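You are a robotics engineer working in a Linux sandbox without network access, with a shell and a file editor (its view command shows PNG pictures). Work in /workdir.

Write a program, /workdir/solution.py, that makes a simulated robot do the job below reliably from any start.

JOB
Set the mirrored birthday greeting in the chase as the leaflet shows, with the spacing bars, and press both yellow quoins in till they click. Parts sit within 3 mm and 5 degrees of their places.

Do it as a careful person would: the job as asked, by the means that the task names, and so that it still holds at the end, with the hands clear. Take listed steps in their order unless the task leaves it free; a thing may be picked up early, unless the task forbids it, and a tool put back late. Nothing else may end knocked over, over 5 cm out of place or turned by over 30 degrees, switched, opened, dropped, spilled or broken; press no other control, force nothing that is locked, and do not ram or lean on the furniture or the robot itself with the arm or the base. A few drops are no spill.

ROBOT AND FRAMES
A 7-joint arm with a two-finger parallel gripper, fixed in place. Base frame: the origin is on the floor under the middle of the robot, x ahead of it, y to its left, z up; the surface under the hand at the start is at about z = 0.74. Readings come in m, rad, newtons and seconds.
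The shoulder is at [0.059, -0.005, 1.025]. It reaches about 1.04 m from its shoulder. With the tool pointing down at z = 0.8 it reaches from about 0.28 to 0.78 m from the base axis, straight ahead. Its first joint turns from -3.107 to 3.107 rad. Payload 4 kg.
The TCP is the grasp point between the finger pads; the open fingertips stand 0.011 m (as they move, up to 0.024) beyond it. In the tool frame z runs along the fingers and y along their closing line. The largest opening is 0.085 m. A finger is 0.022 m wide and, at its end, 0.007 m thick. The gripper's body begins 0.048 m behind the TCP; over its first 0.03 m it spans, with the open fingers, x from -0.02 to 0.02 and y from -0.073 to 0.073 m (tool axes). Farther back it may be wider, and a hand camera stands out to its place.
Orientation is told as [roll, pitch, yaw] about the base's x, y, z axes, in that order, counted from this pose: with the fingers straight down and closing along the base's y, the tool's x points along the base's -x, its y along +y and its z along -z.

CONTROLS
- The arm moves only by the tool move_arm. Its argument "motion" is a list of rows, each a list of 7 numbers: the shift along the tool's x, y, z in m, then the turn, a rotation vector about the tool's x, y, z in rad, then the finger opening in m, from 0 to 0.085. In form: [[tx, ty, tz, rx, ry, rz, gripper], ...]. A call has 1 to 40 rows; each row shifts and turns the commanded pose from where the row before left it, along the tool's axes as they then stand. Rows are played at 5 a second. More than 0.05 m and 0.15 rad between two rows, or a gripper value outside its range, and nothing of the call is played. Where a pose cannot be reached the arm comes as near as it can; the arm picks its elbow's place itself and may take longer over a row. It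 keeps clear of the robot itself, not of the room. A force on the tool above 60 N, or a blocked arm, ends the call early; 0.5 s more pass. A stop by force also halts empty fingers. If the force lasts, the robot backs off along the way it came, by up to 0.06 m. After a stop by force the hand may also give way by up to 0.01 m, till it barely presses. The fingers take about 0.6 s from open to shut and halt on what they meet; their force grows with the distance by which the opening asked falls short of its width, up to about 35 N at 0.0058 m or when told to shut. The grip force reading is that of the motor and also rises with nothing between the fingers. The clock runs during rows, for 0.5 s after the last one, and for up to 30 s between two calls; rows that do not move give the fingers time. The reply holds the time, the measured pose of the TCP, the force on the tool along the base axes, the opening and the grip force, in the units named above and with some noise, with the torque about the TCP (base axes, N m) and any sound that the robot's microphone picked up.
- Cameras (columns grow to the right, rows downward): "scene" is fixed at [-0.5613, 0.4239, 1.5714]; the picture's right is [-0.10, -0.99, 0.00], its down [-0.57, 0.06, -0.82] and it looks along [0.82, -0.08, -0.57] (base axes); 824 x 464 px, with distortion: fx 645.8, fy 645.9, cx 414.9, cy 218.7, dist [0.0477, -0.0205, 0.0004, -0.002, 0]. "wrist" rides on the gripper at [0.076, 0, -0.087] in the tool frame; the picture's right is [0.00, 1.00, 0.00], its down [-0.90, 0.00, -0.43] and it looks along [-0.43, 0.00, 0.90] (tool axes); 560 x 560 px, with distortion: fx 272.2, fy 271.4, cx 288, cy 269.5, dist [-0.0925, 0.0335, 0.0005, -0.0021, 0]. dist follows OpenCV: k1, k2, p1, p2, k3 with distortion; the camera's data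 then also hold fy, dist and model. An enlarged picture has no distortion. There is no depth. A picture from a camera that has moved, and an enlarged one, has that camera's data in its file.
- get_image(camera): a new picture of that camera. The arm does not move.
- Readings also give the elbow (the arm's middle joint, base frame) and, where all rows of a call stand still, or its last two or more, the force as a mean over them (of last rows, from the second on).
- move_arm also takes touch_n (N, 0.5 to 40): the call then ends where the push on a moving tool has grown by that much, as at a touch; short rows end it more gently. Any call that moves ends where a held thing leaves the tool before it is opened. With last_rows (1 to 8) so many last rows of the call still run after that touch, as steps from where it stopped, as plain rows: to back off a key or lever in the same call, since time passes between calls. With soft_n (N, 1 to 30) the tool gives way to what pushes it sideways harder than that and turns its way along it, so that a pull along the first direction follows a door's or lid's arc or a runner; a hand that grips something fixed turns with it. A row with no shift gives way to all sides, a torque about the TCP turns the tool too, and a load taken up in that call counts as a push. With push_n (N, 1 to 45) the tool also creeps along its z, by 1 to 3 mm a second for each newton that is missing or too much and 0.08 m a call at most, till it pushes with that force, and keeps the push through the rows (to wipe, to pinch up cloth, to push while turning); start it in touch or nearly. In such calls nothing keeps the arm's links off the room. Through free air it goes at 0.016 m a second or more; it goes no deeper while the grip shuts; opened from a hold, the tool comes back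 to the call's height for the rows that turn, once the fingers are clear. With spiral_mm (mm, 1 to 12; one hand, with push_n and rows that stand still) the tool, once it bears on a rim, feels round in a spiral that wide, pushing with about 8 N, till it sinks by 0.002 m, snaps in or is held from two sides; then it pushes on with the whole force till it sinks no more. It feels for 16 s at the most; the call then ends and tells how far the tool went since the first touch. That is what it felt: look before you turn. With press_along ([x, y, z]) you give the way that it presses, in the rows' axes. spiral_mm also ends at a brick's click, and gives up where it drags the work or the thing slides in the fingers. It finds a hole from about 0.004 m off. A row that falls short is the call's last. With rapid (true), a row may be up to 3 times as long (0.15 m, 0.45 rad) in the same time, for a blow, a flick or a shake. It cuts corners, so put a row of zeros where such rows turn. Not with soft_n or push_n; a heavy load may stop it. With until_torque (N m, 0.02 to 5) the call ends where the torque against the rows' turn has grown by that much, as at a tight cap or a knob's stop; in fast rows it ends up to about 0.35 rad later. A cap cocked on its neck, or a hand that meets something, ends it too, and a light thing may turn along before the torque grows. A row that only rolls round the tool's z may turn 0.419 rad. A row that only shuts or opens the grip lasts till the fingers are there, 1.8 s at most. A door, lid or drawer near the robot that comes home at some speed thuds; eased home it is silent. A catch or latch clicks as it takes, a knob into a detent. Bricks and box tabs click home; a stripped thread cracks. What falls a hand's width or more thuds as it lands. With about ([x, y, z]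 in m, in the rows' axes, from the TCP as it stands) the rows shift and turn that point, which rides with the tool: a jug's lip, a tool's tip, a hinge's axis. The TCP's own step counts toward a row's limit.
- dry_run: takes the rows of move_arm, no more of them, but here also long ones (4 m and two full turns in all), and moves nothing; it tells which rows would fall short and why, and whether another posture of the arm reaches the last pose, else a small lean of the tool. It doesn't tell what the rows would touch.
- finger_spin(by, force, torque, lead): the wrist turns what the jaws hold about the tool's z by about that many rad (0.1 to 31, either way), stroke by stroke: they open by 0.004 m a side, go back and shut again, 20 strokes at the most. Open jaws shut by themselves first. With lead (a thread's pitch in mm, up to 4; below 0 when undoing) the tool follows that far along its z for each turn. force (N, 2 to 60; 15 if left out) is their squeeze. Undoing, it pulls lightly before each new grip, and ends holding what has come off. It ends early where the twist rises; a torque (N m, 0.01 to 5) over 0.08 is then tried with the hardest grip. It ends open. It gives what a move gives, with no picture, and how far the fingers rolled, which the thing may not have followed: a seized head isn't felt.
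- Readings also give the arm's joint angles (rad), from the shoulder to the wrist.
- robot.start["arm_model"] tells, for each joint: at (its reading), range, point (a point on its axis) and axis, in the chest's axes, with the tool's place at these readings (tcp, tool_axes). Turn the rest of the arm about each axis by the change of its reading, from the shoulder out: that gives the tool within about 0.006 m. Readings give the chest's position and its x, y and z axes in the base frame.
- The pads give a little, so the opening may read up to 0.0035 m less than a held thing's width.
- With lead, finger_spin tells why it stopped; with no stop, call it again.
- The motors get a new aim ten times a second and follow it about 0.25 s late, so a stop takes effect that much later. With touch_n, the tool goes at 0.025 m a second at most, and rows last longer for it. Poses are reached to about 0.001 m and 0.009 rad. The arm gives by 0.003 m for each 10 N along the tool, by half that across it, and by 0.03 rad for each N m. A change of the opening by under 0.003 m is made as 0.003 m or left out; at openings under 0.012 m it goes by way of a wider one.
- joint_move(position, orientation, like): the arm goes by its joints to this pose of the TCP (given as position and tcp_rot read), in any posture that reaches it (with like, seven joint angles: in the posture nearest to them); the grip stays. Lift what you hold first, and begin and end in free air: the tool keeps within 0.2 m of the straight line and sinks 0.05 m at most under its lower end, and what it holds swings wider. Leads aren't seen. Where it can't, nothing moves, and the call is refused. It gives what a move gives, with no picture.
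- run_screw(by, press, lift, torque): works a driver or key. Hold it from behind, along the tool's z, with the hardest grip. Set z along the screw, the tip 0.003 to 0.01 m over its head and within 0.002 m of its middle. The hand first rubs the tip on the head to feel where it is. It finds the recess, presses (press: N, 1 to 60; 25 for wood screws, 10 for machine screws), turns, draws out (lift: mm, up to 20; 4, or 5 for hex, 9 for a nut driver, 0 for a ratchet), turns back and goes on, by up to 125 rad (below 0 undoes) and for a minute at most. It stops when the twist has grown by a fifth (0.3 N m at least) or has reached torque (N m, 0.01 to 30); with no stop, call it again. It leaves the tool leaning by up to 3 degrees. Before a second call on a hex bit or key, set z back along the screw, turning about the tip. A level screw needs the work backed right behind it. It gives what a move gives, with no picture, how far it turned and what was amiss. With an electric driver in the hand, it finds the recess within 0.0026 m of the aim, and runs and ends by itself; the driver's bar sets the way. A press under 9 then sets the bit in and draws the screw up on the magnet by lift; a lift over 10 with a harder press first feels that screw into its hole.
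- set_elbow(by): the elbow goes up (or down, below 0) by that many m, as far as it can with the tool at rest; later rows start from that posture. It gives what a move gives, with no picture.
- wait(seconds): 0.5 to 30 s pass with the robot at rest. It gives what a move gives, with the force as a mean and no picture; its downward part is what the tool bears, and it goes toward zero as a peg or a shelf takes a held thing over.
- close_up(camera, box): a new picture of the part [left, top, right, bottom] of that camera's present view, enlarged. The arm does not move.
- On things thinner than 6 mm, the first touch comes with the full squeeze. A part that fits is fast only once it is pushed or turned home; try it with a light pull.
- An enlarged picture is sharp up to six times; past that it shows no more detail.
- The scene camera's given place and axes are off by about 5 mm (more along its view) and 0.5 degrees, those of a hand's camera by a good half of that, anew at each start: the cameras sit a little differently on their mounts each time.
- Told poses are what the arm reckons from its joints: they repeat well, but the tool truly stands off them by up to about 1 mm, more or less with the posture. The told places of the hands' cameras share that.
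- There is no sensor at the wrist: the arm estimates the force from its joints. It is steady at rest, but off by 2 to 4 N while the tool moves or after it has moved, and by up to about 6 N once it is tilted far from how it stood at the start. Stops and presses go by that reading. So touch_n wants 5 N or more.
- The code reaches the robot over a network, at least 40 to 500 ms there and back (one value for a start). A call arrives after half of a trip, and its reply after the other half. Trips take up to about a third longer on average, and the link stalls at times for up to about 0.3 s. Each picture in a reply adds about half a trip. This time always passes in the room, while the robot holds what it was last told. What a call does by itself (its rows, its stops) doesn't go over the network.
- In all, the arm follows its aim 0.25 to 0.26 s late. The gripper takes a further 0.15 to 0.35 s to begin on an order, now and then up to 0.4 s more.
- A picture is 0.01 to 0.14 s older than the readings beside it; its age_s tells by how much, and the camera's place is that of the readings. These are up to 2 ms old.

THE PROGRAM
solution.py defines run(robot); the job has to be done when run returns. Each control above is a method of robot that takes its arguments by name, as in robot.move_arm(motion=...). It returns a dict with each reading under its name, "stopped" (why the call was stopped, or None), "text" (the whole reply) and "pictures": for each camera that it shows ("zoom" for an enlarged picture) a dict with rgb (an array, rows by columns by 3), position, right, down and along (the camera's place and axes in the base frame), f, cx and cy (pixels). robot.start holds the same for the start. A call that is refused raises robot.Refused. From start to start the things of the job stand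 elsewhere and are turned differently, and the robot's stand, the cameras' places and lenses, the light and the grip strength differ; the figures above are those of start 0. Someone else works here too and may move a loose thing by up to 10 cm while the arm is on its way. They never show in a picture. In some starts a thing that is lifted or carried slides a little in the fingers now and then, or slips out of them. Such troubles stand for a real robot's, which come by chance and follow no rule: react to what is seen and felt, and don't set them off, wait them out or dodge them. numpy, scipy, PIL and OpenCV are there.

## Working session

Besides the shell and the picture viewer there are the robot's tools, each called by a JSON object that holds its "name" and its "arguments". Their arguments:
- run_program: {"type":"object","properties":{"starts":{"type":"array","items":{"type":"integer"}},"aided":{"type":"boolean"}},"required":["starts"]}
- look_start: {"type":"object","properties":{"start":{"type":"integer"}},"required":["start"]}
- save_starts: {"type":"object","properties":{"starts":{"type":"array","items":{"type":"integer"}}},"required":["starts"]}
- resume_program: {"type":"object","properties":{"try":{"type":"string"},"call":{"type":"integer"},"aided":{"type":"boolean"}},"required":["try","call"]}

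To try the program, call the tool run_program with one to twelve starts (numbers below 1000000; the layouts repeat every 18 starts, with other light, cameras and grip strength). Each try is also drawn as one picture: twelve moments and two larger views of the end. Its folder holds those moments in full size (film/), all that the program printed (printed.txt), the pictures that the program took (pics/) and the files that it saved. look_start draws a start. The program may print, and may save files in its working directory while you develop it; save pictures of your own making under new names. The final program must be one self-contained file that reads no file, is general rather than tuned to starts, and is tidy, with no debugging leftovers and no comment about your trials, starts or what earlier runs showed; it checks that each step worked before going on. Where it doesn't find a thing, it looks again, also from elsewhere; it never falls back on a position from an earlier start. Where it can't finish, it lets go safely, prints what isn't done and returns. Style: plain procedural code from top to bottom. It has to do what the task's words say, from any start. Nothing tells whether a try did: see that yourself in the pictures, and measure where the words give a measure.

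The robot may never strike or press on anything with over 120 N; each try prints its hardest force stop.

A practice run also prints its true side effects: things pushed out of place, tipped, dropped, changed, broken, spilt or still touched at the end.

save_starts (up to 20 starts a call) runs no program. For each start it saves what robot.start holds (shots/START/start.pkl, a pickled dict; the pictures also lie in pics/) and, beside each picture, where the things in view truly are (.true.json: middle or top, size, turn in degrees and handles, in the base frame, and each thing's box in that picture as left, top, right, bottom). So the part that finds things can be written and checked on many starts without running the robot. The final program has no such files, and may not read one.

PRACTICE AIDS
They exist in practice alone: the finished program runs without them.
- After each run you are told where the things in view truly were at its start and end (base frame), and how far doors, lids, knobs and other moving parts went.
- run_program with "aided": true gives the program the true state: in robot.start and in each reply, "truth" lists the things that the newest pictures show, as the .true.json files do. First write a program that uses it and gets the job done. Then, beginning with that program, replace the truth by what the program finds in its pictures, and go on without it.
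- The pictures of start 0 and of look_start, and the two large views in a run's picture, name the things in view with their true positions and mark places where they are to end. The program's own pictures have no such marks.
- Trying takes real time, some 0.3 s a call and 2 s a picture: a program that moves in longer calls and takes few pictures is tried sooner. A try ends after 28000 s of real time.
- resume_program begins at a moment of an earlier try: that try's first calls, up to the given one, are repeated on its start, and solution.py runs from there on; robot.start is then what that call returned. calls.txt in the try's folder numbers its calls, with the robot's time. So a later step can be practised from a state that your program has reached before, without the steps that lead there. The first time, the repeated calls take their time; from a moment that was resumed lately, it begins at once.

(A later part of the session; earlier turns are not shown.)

```bash
cd /workdir/dev; wc -l p[0-9]_*.py; cat p0_head.py p3_search.py
```

```text
  279 p0_head.py
  222 p2_vision.py
  295 p3_search.py
  210 p4_arm.py
  129 p5_look.py
  205 p6_things.py
  221 p7_grip.py
  360 p8_set.py
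   50 p9_run.py
 1971 total
"""Sets the mirrored greeting "HAPPY BIRTHDAY" in the printer's chase and locks it with the quoins.

Lengths are in metres unless marked MM.  A pose is (R, p): axes as columns and a position, in the base
frame.  A box is (R, centre, half sizes).  The frame of the chase has its origin in the middle of the
chase, z up and the yellow marks on the -y wall; every part has those same axes when it is in place.
"""
from functools import lru_cache
from itertools import combinations, product, takewhile

import cv2
import numpy as np
from scipy.spatial.transform import Rotation

MM = 0.001
X, Y, UP = LEVEL = np.eye(3)
NO_SHIFT = LEVEL, np.zeros(3)
S = {}  # what is known about the robot and the table


# ---------------------------------------------------------------- geometry

def turn(vector):
    return cv2.Rodrigues(np.asarray(vector, float))[0]


def turn_vector(R):
    return Rotation.from_matrix(R).as_rotvec()


def about_z(angle):
    return turn(angle * UP)


def dot(a, b):
    return np.einsum("...i,...i", a, b)


def norm(v):
    return np.sqrt(dot(v, v))


def unit(v):
    return v / np.maximum(norm(v), 1e-12)[..., None]


def wrap(angle):
    return (angle + np.pi) % (2 * np.pi) - np.pi


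def ramp(value, zero, one):
    return np.minimum(np.maximum((value - zero) / (one - zero), 0), 1)


def either_way(*values):
    return [0] + [sign * value for value in values for sign in (1, -1)]


def level_shifts(*steps):
    """A square grid of shifts, the shortest first."""
    return sorted(np.array(list(product(either_way(*steps), either_way(*steps), [0]))), key=norm)


def turn_between(a, b):
    axis = np.cross(a, b)
    return turn(unit(axis) * np.arctan2(norm(axis), a @ b))


def joined(outer, inner):
    return outer[0] @ inner[0], outer[1] + outer[0] @ inner[1]


def inverse(pose):
    return pose[0].T, -pose[1] @ pose[0]


def shifted(pose, shift):
    return pose[0], pose[1] + shift


def box_between(pose, low, high):
    low, high = np.minimum(low, high), np.maximum(low, high)
    return pose[0], pose[1] + pose[0] @ (low + high) / 2, (high - low) / 2


def stacked(boxes):
    return [np.array(column) for column in zip(*boxes)]


def gaps(boxes, others):
    """Table of the distances between two lists of boxes, by separating axes; below 0 they overlap."""
    (A, a, half_a), (B, b, half_b) = stacked(boxes), stacked(others)
    between = b[None] - a[:, None]
    table = np.maximum(
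        (abs(between @ A) - half_a[:, None]).max(-1) - norm(half_b)[None],
        (abs(between.swapaxes(0, 1) @ B) - half_b[:, None]).max(-1).T - norm(half_a)[:, None])
    i, j = np.nonzero(table < 0.03)
    rows_a, rows_b = A[i].swapaxes(1, 2), B[j].swapaxes(1, 2)
    crossed = np.cross(rows_a[:, :, None], rows_b[:, None]).reshape(-1, 9, 3)
    axes = np.concatenate([rows_a, rows_b, unit(crossed + 1e-6 * rows_a[:, :1])], axis=1)
    table[i, j] = (abs(axes @ between[i, j, :, None]) - abs(axes @ A[i]) @ half_a[i, :, None]
                   - abs(axes @ B[j]) @ half_b[j, :, None]).max((1, 2), initial=-1.0)
    return table


def hidden(points, eye, boxes):
    """Which points lie behind one of the boxes, seen from the eye."""
    R, centre, half = stacked(boxes)
    start = np.einsum("bi,bij->jb", eye - centre, R)[..., None]
    rays = R.transpose(2, 0, 1) @ (points - eye).T + 1e-12
    a, b = (-half.T[..., None] - start) / rays, (half.T[..., None] - start) / rays
    enter, leave = np.minimum(a, b).max(0), np.maximum(a, b).min(0)
    return ((enter < leave) & (leave > 0) & (enter < 1 - 1.5 * MM / norm(points - eye))).any(0)


def corners_of(box):
    return box[1] + np.array(list(product((-1, 1), repeat=3))) * box[2] @ box[0].T


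def bottom(box):
    return box[1][2] - abs(box[0][2]) @ box[2]


# ---------------------------------------------------------------- the kit, as the leaflet shows it

def bowl(x, top, bottom, depth):
    t = np.linspace(0, np.pi, 9)
    return list(zip(x - depth * np.sin(t), (top + bottom + (top - bottom) * np.cos(t)) / 2))


def counter(stem, x, top, bottom, depth):
    return [(stem, top), *bowl(x, top, bottom, depth), (stem, bottom)]


def both_halves(half):
    return half + [(-x, y) for x, y in half[::-1]]


def oblong(x0, x1, y0, y1):
    return [(x0, y0), (x1, y0), (x1, y1), (x0, y1)]


# Width of the block, outline of the raised letter and its holes, in mm.
TYPE = {
    "*": (30, both_halves([(0, 12.8), (3.4, 3.7), (13.1, 3.3), (5.5, -2.8), (8.1, -12.2), (0, -6.8)])),
    "H": (24, both_halves([(5.2, 3), (5.2, 15), (10.25, 15), (10.25, -15), (5.2, -15), (5.2, -2)])),
    "A": (27, both_halves([(3, 15), (11.75, -15), (7, -15), (4.6, -7.4)]), both_halves([(0, 9.8), (3.4, -2.7)])),
    "Y": (26, both_halves([(0, 2.4), (6.1, 15), (11.25, 15), (2.5, -2.6), (2.5, -15)])),
    "T": (20, both_halves([(8.25, 15), (8.25, 10.2), (2.05, 10.2), (2.05, -15)])),
    "I": (12, oblong(-3.25, 3.25, -15, 15)),
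    "D": (25, counter(10.75, 1.2, 15, -15, 11.9), counter(5.9, 1.2, 10.2, -10.2, 6.6)),
    "P": (21, [(8.75, -15), *counter(8.75, -0.8, 15, -4.4, 8)[:-1], (4.3, -4.4), (4.3, -15)],
          counter(4.3, -0.8, 10.1, 0.4, 3.5)),
    "R": (23, [(9.75, -15), *counter(9.75, -0.8, 15, -3.8, 7.7)[:8], (-3.9, -2.8), (-9.75, -15), (-4.8, -15),
               (0.3, -3.8), (5.4, -3.8), (5.4, -15)], counter(5.4, -0.8, 10.1, 1, 3.3)),
    "B": (22, [*counter(9.25, -1.2, 15, -1.2, 6.9)[:8], (-4.8, 0.8), *counter(9.25, -1.5, 2.2, -15, 7.75)[3:]],
          counter(4.8, -0.6, 10.4, 2.7, 3.2), counter(4.8, -1.2, -1.7, -10.4, 3.7)),
}
ROWS = ("*HAPPY*", "BIRTHDAY")
INSIDE = np.array([98.5, 57.6]) * MM  # half the opening of the chase
FLOOR = 6 * MM                        # its floor, over the table
WALL = 20 * MM                        # top of its walls, over the table
MAT = 9 * MM                          # top of the mats, over the table
RIM, CREASE, MARK, TOP = range(4)     # edges: against the background, within one colour, round a marking, of a top
QUARTER_TURNS = [np.round(R) for R in Rotation.create_group("O").as_matrix()]


def edge_points(a, b):
    count = int(np.clip(round(norm(b - a) / (3 * MM)), 1, 14))
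    return a + (np.arange(count)[:, None] + 0.7) / (count + 0.4) * (b - a)


def box_edges(half):
    edges = []
    for along in range(3):
        i, j = (along + 1) % 3, (along + 2) % 3
        for a, b in product((LEVEL[i], -LEVEL[i]), (LEVEL[j], -LEVEL[j])):
            ends = (a + b - LEVEL[along]) * half, (a + b + LEVEL[along]) * half
            edges += [(p, LEVEL[along], [2 * half[j] * a, 2 * half[i] * b], a + b, RIM) for p in edge_points(*ends)]
    return edges


def top_edges(polygon, height, sort, outward):
    corners = np.c_[polygon, np.full(len(polygon), height)]
    following = np.roll(corners, -1, axis=0)
    sense = (-1 if outward else 1) * np.sign(np.cross(corners, following)[:, 2].sum())
    return [(p, unit(b - a), [UP, UP], sense * np.cross(UP, unit(b - a)), sort)
            for a, b in zip(corners, following) if norm(b - a) > MM for p in edge_points(a, b)]


def face_spots(half, faces):
    """Points spread over faces of a box, and the normals there."""
    ticks = [np.linspace(MM - h, h - MM, int(np.clip(h / MM, 4, 18))) for h in half]
    return stacked((spot, side * LEVEL[axis]) for axis, side in faces
                   for spot in product(*ticks[:axis], [side * half[axis]], *ticks[axis + 1:]))


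def on_stamp(points):
    return 128 + 5 * points[..., :2] / MM


def make_shape(size, colour, marks=(), holes=(), lines=(), relief=0.0, either_way=False, shiny=False):
    """A box of one colour with markings on its top.  A shiny one shows its top only: its sides mirror the table."""
    half = np.array(size) * MM / 2
    marks, holes, lines = ([np.array(polygon) * MM for polygon in polygons] for polygons in (marks, holes, lines))
    edges = top_edges(oblong(-1, 1, -1, 1) * half[:2], half[2], TOP, True) if shiny else box_edges(half)
    for polygons, sort, outward in ((marks, MARK, False), (holes, MARK, True), (lines, CREASE, False)):
        edges += [edge for polygon in polygons for edge in top_edges(polygon, half[2], sort, outward)]
    same = [R for R in QUARTER_TURNS if np.allclose(abs(R) @ half, half)
            and (R[2, 2] > 0 or not (marks or shiny)) and (R[0, 0] > 0 or not marks or either_way)]
    turns = [LEVEL]
    for R in [] if shiny or lines else QUARTER_TURNS:
        if not any(np.allclose(R @ twin, other) for twin in same for other in turns):
            turns.append(R)
    stamp = np.zeros((256, 256), np.float32)
    cv2.fillPoly(stamp, [np.int32(16 * on_stamp(polygon)) for polygon in marks + holes], 1, shift=4)
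    shape = dict(zip(("points", "along", "faces", "away", "sort"), stacked(edges)))
    shape.update(zip(("spots", "normals"), face_spots(half, [(2, 1)] if shiny else product(range(3), (-1, 1)))))
    return dict(shape, half=half, colour=colour, drawn=marks + holes + lines, relief=relief * MM, same=same,
                turns=turns, stamp=cv2.GaussianBlur(stamp, (0, 0), 2))


SHAPES = {letter: make_shape((width, 36, 21), "wood", [outer], holes, relief=2, either_way=letter == "I")
          for letter, (width, outer, *holes) in TYPE.items()}
SHAPES["brown bar"] = make_shape((179, 12, 14), "brown")
SHAPES["red bar"] = make_shape((16, 84, 14), "red")
SHAPES["silver bar"] = make_shape((195, 14, 14), "grey", shiny=True)
SHAPES["quoin"] = make_shape((48, 16, 17), "yellow", [oblong(-19, 19, -1.1, 1.1)], either_way=True)
SHAPES["chase"] = make_shape((225, 143.2, 20), "grey", [oblong(20, 72, -68.1, -61.1), oblong(-72, -20, -68.1, -61.1)],
                             lines=[oblong(-98.5, 98.5, -57.6, 57.6)], relief=0.8)
KIT = [*ROWS[0], "brown bar", *ROWS[1], "red bar", "silver bar", "quoin", "quoin"]  # in the order of setting


def name_of(kind):
    return "star block" if kind == "*" else f"letter {kind}" if kind in TYPE else kind


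def body(kind, pose, raised=True):
    half = SHAPES[kind]["half"]
    return box_between(pose, -half, half + raised * SHAPES[kind]["relief"] * UP)


def chase_boxes(pose):
    half = SHAPES["chase"]["half"]
    boxes = [box_between(pose, -half, [*half[:2], FLOOR - half[2]])]
    for side in (-1, 1):
        boxes.append(box_between(pose, [side * INSIDE[0], -half[1], -half[2]], half * [side, 1, 1]))
        boxes.append(box_between(pose, [-half[0], side * INSIDE[1], -half[2]], half * [1, side, 1]))
    return boxes


# ---------------------------------------------------------------- the hand

DOWN = np.diag([-1.0, 1.0, -1.0])  # tool axes at roll = pitch = yaw = 0
CAMERA_AT = np.array([0.076, 0.0, -0.087])
CAMERA_AXES = np.array([[0, -0.903, -0.43], [1, 0, 0], [0, -0.43, 0.903]])  # right, down and along, as columns
OPEN = 0.085
PAD = 7 * MM


def fingertip(opening):
    """How far the fingertips stand beyond the TCP."""
    return np.sqrt(0.0575 ** 2 - (opening / 2 - 0.0057) ** 2) - 0.033


def finger_boxes(pose, opening):
    """The two pads first, then the brackets and links behind them."""
    tip, inner = fingertip(opening), opening / 2
    pieces = ((0.011, 0.0, PAD, 0.0, 0.038), (0.011, PAD, 0.012, 0.006, 0.02), (0.013, PAD, 0.02, 0.02, 0.04),
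              (0.02, 0.0, 0.03, 0.04, 0.07))
    return [box_between(pose, [-wide, side * (inner + y0), tip - z1], [wide, side * (inner + y1), tip - z0])
            for wide, y0, y1, z0, z1 in pieces for side in (-1, 1)]


def hand_boxes(pose, opening):
    return finger_boxes(pose, opening) + [
        box_between(pose, [-0.02, -0.073, -0.078], [0.02, 0.073, -0.048]),
        box_between(pose, [-0.042, -0.062, -0.13], [0.042, 0.062, -0.078]),
        box_between(pose, [-0.047, -0.047, -0.35], [0.047, 0.047, -0.13]),
        box_between(pose, [0.04, -0.048, -0.13], [0.102, 0.048, -0.076])]


# ---------------------------------------------------------------- searching pictures for things

CELL = 1.5 * MM
COLOURS = "red", "brown", "yellow", "wood", "grey"
CHASE_FITS, SURE, PLAUSIBLE = 0.75, 0.55, 0.2  # merits of a fit


def colour_map(view, colour, known):
    """How much each pixel has a colour, and which pixels are neither fingers nor one of the known boxes."""
    blur = 0.6 * MM * view["f"] / (view["pose"][1][2] - S["table"])
    image = cv2.GaussianBlur(view["image"], (0, 0), blur)
    if colour == "grey":
        slopes = np.gradient(np.log(image + 10), axis=(0, 1))
        value = ramp(norm(np.hypot(*slopes)) * blur, 0.008, 0.07)
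    else:
        value = ramp(likeness(image, colour), 0.05, 0.7)
    return value, view["mask"] * uncovered(view, known)


def level_grid(middle, count, cell, height):
    ticks = (np.arange(count) - (count - 1) / 2) * cell
    return np.stack([*np.meshgrid(middle[0] + ticks, middle[1] + ticks), np.full((count, count), height)], -1)


def plan_of(views, maps, grid):
    """The mean of the views' colour maps at the points of a grid, where more than one view holds them."""
    total, count = np.zeros((2, *grid.shape[:2]), np.float32)
    for view, (value, unknown) in zip(views, maps):
        pixels = project(view, grid)
        total += sample(value * unknown, pixels) * framed(view, pixels)
        count += framed(view, pixels)
    return total / np.maximum(count, 1) * (count >= min(2, len(views)))


def peaks(answer, least, width):
    return list(zip(*np.nonzero((answer > least) & (answer == cv2.dilate(answer, np.ones((width, width)))))))


def template(kind, R):
    """Weights that answer to the top of a level shape in a plan of its colour (of edges, if it is grey)."""
    half, drawn = SHAPES[kind]["half"][:2], SHAPES[kind]["drawn"]
    reach = np.ceil(abs(R[:2, :2]) @ half / CELL).astype(int) + 4

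    def mask(polygons, width=0):
        canvas = np.zeros(2 * reach[::-1] + 1, np.uint8)
        corners = [np.int32((polygon @ R[:2, :2].T / CELL + reach) * 16) for polygon in polygons]
        if width:
            cv2.polylines(canvas, corners, True, 1, width, shift=4)
        else:
            cv2.fillPoly(canvas, corners, 1, shift=4)
        return np.float32(canvas / canvas.sum())

    def grown(length):
        return [oblong(-1, 1, -1, 1) * (half + length)]

    if SHAPES[kind]["colour"] == "grey":
        return 1.2 * (mask(grown(0) + drawn, 1) - mask(grown(-4 * MM) + grown(5 * MM), 1))
    return mask(grown(-CELL)) - 0.8 * mask(grown(4.5 * MM), 2)


def level_poses(kind, views, maps, middle, span, levels):
    """Rough poses of a bar or the chase in a square, the likeliest first."""
    half, least, found, kept = SHAPES[kind]["half"], 0.1 if SHAPES[kind]["colour"] == "grey" else 0.25, [], []
    grids = [level_grid(middle, int(span / CELL), CELL, level + 2 * half[2]) for level in levels]
    plans = [(grid, plan) for grid in grids for plan in [plan_of(views, maps, grid)] if plan.sum() > 100]
    for angle in np.arange(0, np.pi, 4.5 * MM / norm(half)) if plans else ():
        weights = template(kind, about_z(angle))
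        for grid, plan in plans:
            answer = cv2.filter2D(plan, -1, weights, borderType=cv2.BORDER_CONSTANT)
            found += [(answer[at], angle, grid[at] - half[2] * UP) for at in peaks(answer, least, 15)]
    for _, angle, centre in sorted(found, key=lambda guess: -guess[0]):
        if len(kept) < 5 and not any(norm(centre - other) < 8 * MM and abs(angle - its) < 0.15 for its, other in kept):
            kept.append((angle, centre))
    return [(about_z(angle + spin), centre) for angle, centre in kept for spin in (0, np.pi)[:1 + (kind == "chase")]]


def patches_of(views, maps, middle, span, lowest):
    """The middles of patches of a colour that have the size of a block, the strongest first."""
    grid = level_grid(middle, int(span / CELL), CELL, lowest + 0.02)
    plan = cv2.morphologyEx(plan_of(views, maps, grid), cv2.MORPH_CLOSE, np.ones((9, 9)))
    broad = cv2.morphologyEx(cv2.GaussianBlur(plan, (0, 0), 4), cv2.MORPH_OPEN, np.ones((37, 37)))
    answer = cv2.GaussianBlur(cv2.morphologyEx(plan - broad, cv2.MORPH_OPEN, np.ones((5, 5))), (0, 0), 4)
    return [grid[at] for at in sorted(peaks(answer, 0.4, 13), key=lambda at: -answer[at])]


@lru_cache(maxsize=None)
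def ways_to_lie(kind):
    """Turns in which a small part may lie, level or leaning; its unmarked spots so turned; their faces and areas."""
    shape, compass = SHAPES[kind], [about_z(step * np.pi / 12) for step in range(24)]
    leans = [LEVEL] + [turn(0.42 * about_z(step * np.pi / 3)[0]) for step in range(6)]
    turns = np.array([lean @ R for lean in leans for R in compass]
                     + [R @ turn(axis * np.pi) for axis in (X / 2, Y / 2, X) for R in compass], np.float32)
    on_same_face = (shape["normals"] @ shape["normals"].T > 0).sum(0)
    area = np.prod(shape["half"]) / (abs(shape["normals"]) @ shape["half"]) / on_same_face
    plain = (shape["normals"][:, 2] < 1) | (sample(shape["stamp"], on_stamp(shape["spots"][None]))[0] < 0.4)
    return turns, turns @ np.float32(shape["spots"][plain].T), np.float32(shape["normals"][plain].T * area[plain])


def small_poses(kinds, views, maps, middle, lowest, highest):
    """Rough kinds and poses of a small part near a point: those that explain most of its colour in the views."""
    cell, size, play = 2.5 * MM, 24, 9
    heights = np.arange(lowest + 7 * MM, highest + 0.02, 3.5 * MM)
    gains = dict.fromkeys(kinds, 0)
    for view, (value, unknown) in zip(views, maps):
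        ray, gain = np.float32(unit(view["pose"][1] - middle)), (2 * value - 1) * unknown
        plans = np.array([sample(gain, project(view, level_grid(middle, size + play - 1, cell, z))) for z in heights])
        windows = np.lib.stride_tricks.sliding_window_view(plans, (size, size), (1, 2)).reshape(-1, size * size)
        for kind in gains:
            turns, spots, faces = ways_to_lie(kind)
            flattened = spots[:, :2] - spots[:, 2:] * (ray[:2] / ray[2])[:, None]
            at = np.clip(flattened / cell + size / 2, 0, size - 1).astype(int)
            index = (np.arange(len(turns))[:, None] * size + at[:, 1]) * size + at[:, 0]
            shown = np.bincount(index.ravel(), np.maximum(ray @ turns @ faces, 0).ravel(), len(turns) * size * size)
            gains[kind] = gains[kind] + np.float32(shown.reshape(len(turns), -1)) @ windows.T
    centres = np.array([level_grid(middle, play, cell, z) for z in heights]).reshape(-1, 3)
    found = []
    for kind, gain in gains.items():
        turns = ways_to_lie(kind)[0]
        foot = centres[:, 2] - (abs(turns[:, 2]) @ SHAPES[kind]["half"])[:, None]
        gain = gain * (foot > lowest - 3 * MM) * (foot < highest + 3 * MM)
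        for group in (turns[:, 2, 2] > 0.95, abs(turns[:, 2, 2] - 0.9) < 0.05, turns[:, 2, 2] < 0.5):
            i, j = np.unravel_index(np.argmax(gain * group[:, None]), gain.shape)
            found.append((gain[i, j], kind, (turn(turn_vector(turns[i])), centres[j])))
    return [guess[1:] for guess in sorted(found, key=lambda guess: -guess[0])[:5]]


def is_upright(kind, R):
    return max(R[2] @ twin[:, 2] for twin in SHAPES[kind]["same"]) > 0.72


def in_view(kind, pose, views):
    """The share of a thing's corners that at least two of the views frame."""
    corners = corners_of(body(kind, pose))
    return (sum(framed(view, project(view, corners)) for view in views) >= min(2, len(views))).mean()


def agreement(kind, pose, views, boxes):
    return match(kind, pose, views, boxes) * ramp(misfit(kind, pose, views, boxes), 0.55, 0.0)


def appraised(kind, pose, views, radii, boxes, held_by=FREE):
    """A thing fitted to the views, with its merit from 0 to 1; lying the right way up is the likelier case."""
    boxes = near(boxes, pose[1], SHAPES[kind]["half"].max() + 0.03)
    if kind == "silver bar" and held_by is FREE:  # its top alone doesn't tell how it is rolled
        across = unit(np.cross(UP, pose[0][:, 0]))
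        pose = np.c_[pose[0][:, 0], across, np.cross(pose[0][:, 0], across)], pose[1]
        held_by = stiffness([0.02, 0.02, 0.02, 1e-3, 1, 1], pose[0])
    pose = fit(kind, pose, views, radii, held_by, boxes)
    merit = agreement(kind, pose, views, boxes)
    merit *= 1.0 if is_upright(kind, pose[0]) else 0.93 if pose[0][2, 2] > -0.7 else 0.85
    merit *= ramp(bottom(body(kind, pose)) - S["table"], -0.012, -0.005) * ramp(in_view(kind, pose, views), 0.2, 0.7)
    return {"kind": kind, "pose": pose, "merit": merit}


def is_sure(thing):
    """A bare or narrow face also fits a part of a larger block, so it has to fit better to convince."""
    plain = thing["kind"] == "I" or not is_upright(thing["kind"], thing["pose"][0])
    return thing["merit"] > SURE + 0.1 * plain


def best_of(things):
    return max(things, key=lambda thing: thing["merit"])


def reconsidered(thing, kinds, views, boxes):
    """The best reading of a box that was found: of all the kinds, and their turns, that would about fill it."""
    (R, centre), shape = thing["pose"], SHAPES[thing["kind"]]
    close, readings = near(boxes, centre, shape["half"].max() + 0.03), []
    for kind in sorted({thing["kind"], *kinds}):
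        for Q in SHAPES[kind]["turns"]:
            change = abs(Q) @ SHAPES[kind]["half"] - shape["half"]
            if SHAPES[kind]["colour"] == shape["colour"] and abs(change).max() < 2.8 * MM:
                readings.append((misfit(kind, (R @ Q, centre), views, close) + 10 * norm(change), kind, R @ Q))
    readings.sort(key=lambda reading: reading[0])
    return best_of([thing] + [appraised(kind, (Q, centre), views, NEAR, boxes) for _, kind, Q in readings[:4]])


def identified(guesses, kinds, views, boxes):
    """The best thing that comes of some rough kinds and poses."""
    things = []
    for kind, pose in guesses:
        things.append(appraised(kind, pose, views, WIDE, boxes))
        if is_sure(things[-1]):
            break
    thing = best_of(things)
    return reconsidered(thing, kinds, views, boxes) if thing["merit"] > 0.1 else thing


def bodies(things):
    return [body(thing["kind"], thing["pose"]) for thing in things]


def overlaps(kind, pose, boxes, depth=3 * MM):
    return bool(boxes) and gaps([body(kind, pose, False)], boxes).min() < -depth


def search(kinds, views, middle, span, levels, fixtures, known):
    """Things of these kinds in a square, apart from the known ones; fixtures and known things are boxes."""
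    found, lowest = [], max(min(levels) - FLOOR, S["table"])
    for colour in COLOURS:
        wanted, tried = sorted({kind for kind in kinds if SHAPES[kind]["colour"] == colour}), []
        for _ in range(2 if colour in ("wood", "yellow") else 1) if wanted else ():
            maps = [colour_map(view, colour, known + bodies(filter(is_sure, found))) for view in views]
            if "bar" in wanted[0]:
                groups = [[(wanted[0], pose) for pose in level_poses(wanted[0], views, maps, middle, span, levels)]]
            else:
                points = [point for point in patches_of(views, maps, middle, span, lowest)
                          if not near(S["tall"], point, 5 * MM) and all(norm(point - other) > 0.01 for other in tried)]
                tried += points
                groups = (small_poses(wanted, views, maps, point, lowest, max(levels)) for point in points)
            for guesses in filter(None, groups):
                found.append(identified(guesses, wanted, views, fixtures + known + bodies(filter(is_sure, found))))
    return found


def without_clashes(things, boxes):
    """The plausible things, the best first, but for those that would stand inside a better one or a box."""
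    kept = []
    for thing in sorted(things, key=lambda thing: -thing["merit"]):
        if thing["merit"] > PLAUSIBLE and not overlaps(thing["kind"], thing["pose"], boxes + bodies(kept), 4 * MM):
            kept.append(thing)
    return kept


def near(boxes, point, distance):
    return [box for box in boxes if norm(np.maximum(abs((point - box[1]) @ box[0]) - box[2], 0)) < distance]


def find_mats(views, middle, span):
    cell = span / 400
    grid = level_grid(middle, 400, cell, S["table"] + MAT)
    plan = plan_of(views, [colour_map(view, "green", []) for view in views], grid)
    green = cv2.morphologyEx(np.uint8(plan > 0.55), cv2.MORPH_OPEN, np.ones((3, 3)))
    green = cv2.morphologyEx(green, cv2.MORPH_CLOSE, np.ones((int(0.045 / cell),) * 2))
    contours, mats = cv2.findContours(green, cv2.RETR_EXTERNAL, cv2.CHAIN_APPROX_SIMPLE)[0], []
    for contour in sorted(contours, key=cv2.contourArea, reverse=True):
        centre, size, angle = cv2.minAreaRect(contour)
        if cv2.contourArea(contour) * cell ** 2 > 0.008 and max(size) * cell < 0.33:
            mats.append((about_z(np.radians(angle)), grid[0, 0] + [*np.multiply(centre, cell), -MAT / 2],
                         np.array([*np.multiply(size, cell / 2) + 4 * MM, MAT / 2])))
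    return mats[:2]


def find_floor(views, middle, span):
    """Points at the table's height past its edge: those of broad areas that are neither bright grey nor green."""
    cell, maps = span / 400, []
    grid = level_grid(middle, 400, cell, S["table"])
    for view in views:
        bright = view["image"].mean(-1) > 0.5 * np.percentile(view["image"], 90)
        table = np.maximum(bright * likeness(view["image"], "grey"), likeness(view["image"], "green"))
        maps.append((1 - table, view["mask"]))
    floor = cv2.morphologyEx(np.uint8(plan_of(views, maps, grid) > 0.4), cv2.MORPH_CLOSE, np.ones((3, 3)))
    disc = cv2.getStructuringElement(cv2.MORPH_ELLIPSE, (2 * int(0.1 / cell) + 1,) * 2)
    return grid[cv2.morphologyEx(floor, cv2.MORPH_OPEN, disc) > 0]


def raised_points(views):
    """Features that two views share, where they stand well above the table."""
    sift, features, points = cv2.SIFT_create(contrastThreshold=0.015), [], []
    for view in views:
        keys, codes = sift.detectAndCompute(np.uint8(view["image"].mean(-1)), view["mask"])
        rays = np.c_[(cv2.KeyPoint_convert(keys) - view["centre"]) / view["f"], np.ones(len(keys))]
        features.append((view["pose"][1], unit(rays @ view["pose"][0].T), codes))
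    for (a, rays_a, codes_a), (b, rays_b, codes_b) in combinations(features, 2):
        for best, second in cv2.BFMatcher().knnMatch(codes_a, codes_b, k=2):
            u, v = rays_a[best.queryIdx], rays_b[best.trainIdx]
            lengths = np.linalg.lstsq(np.c_[u, -v], b - a, rcond=None)[0]
            p, q = a + lengths[0] * u, b + lengths[1] * v
            if best.distance < 0.8 * second.distance and norm(p - q) < 4 * MM and 0.04 < p[2] - S["table"] < 0.3:
                points.append(p)
    return np.array(points).reshape(-1, 3)


def find_leaflet(views):
    """A list of one box round the leaflet and its stand, from the plane of its print; empty if there is none."""
    points, dice = raised_points(views), np.random.default_rng(0)
    if len(points) < 12:
        return []
    trios = points[dice.integers(len(points), size=(400, 3))]
    normals = unit(np.cross(trios[:, 1] - trios[:, 0], trios[:, 2] - trios[:, 0]))
    close = (abs(points @ normals.T - (trios[:, 0] * normals).sum(-1)) < 4 * MM) & (norm(normals[:, :2]) > 0.6)
    points = points[close[:, np.argmax(close.sum(0))]]
    points = points[norm(points - np.median(points, axis=0)) < 0.35]
    if len(points) < 12 or np.std(points[:, 2]) < 5 * MM:
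        return []
    normal = np.linalg.svd(points - points.mean(0), full_matrices=False)[2][2]
    normal *= np.sign(normal[2])
    across = unit(np.cross(UP, normal))
    pose = np.c_[across, np.cross(normal, across), normal], points.mean(0)
    low, high = np.percentile((points - pose[1]) @ across, [1, 99])
    foot = (S["table"] - pose[1][2]) / pose[0][2, 1]
    spare = max(0.03, (0.47 - high + low) / 2)
    return [box_between(pose, [low - spare, foot, -0.15], [high + spare, foot + 0.33, 5 * MM])]
```

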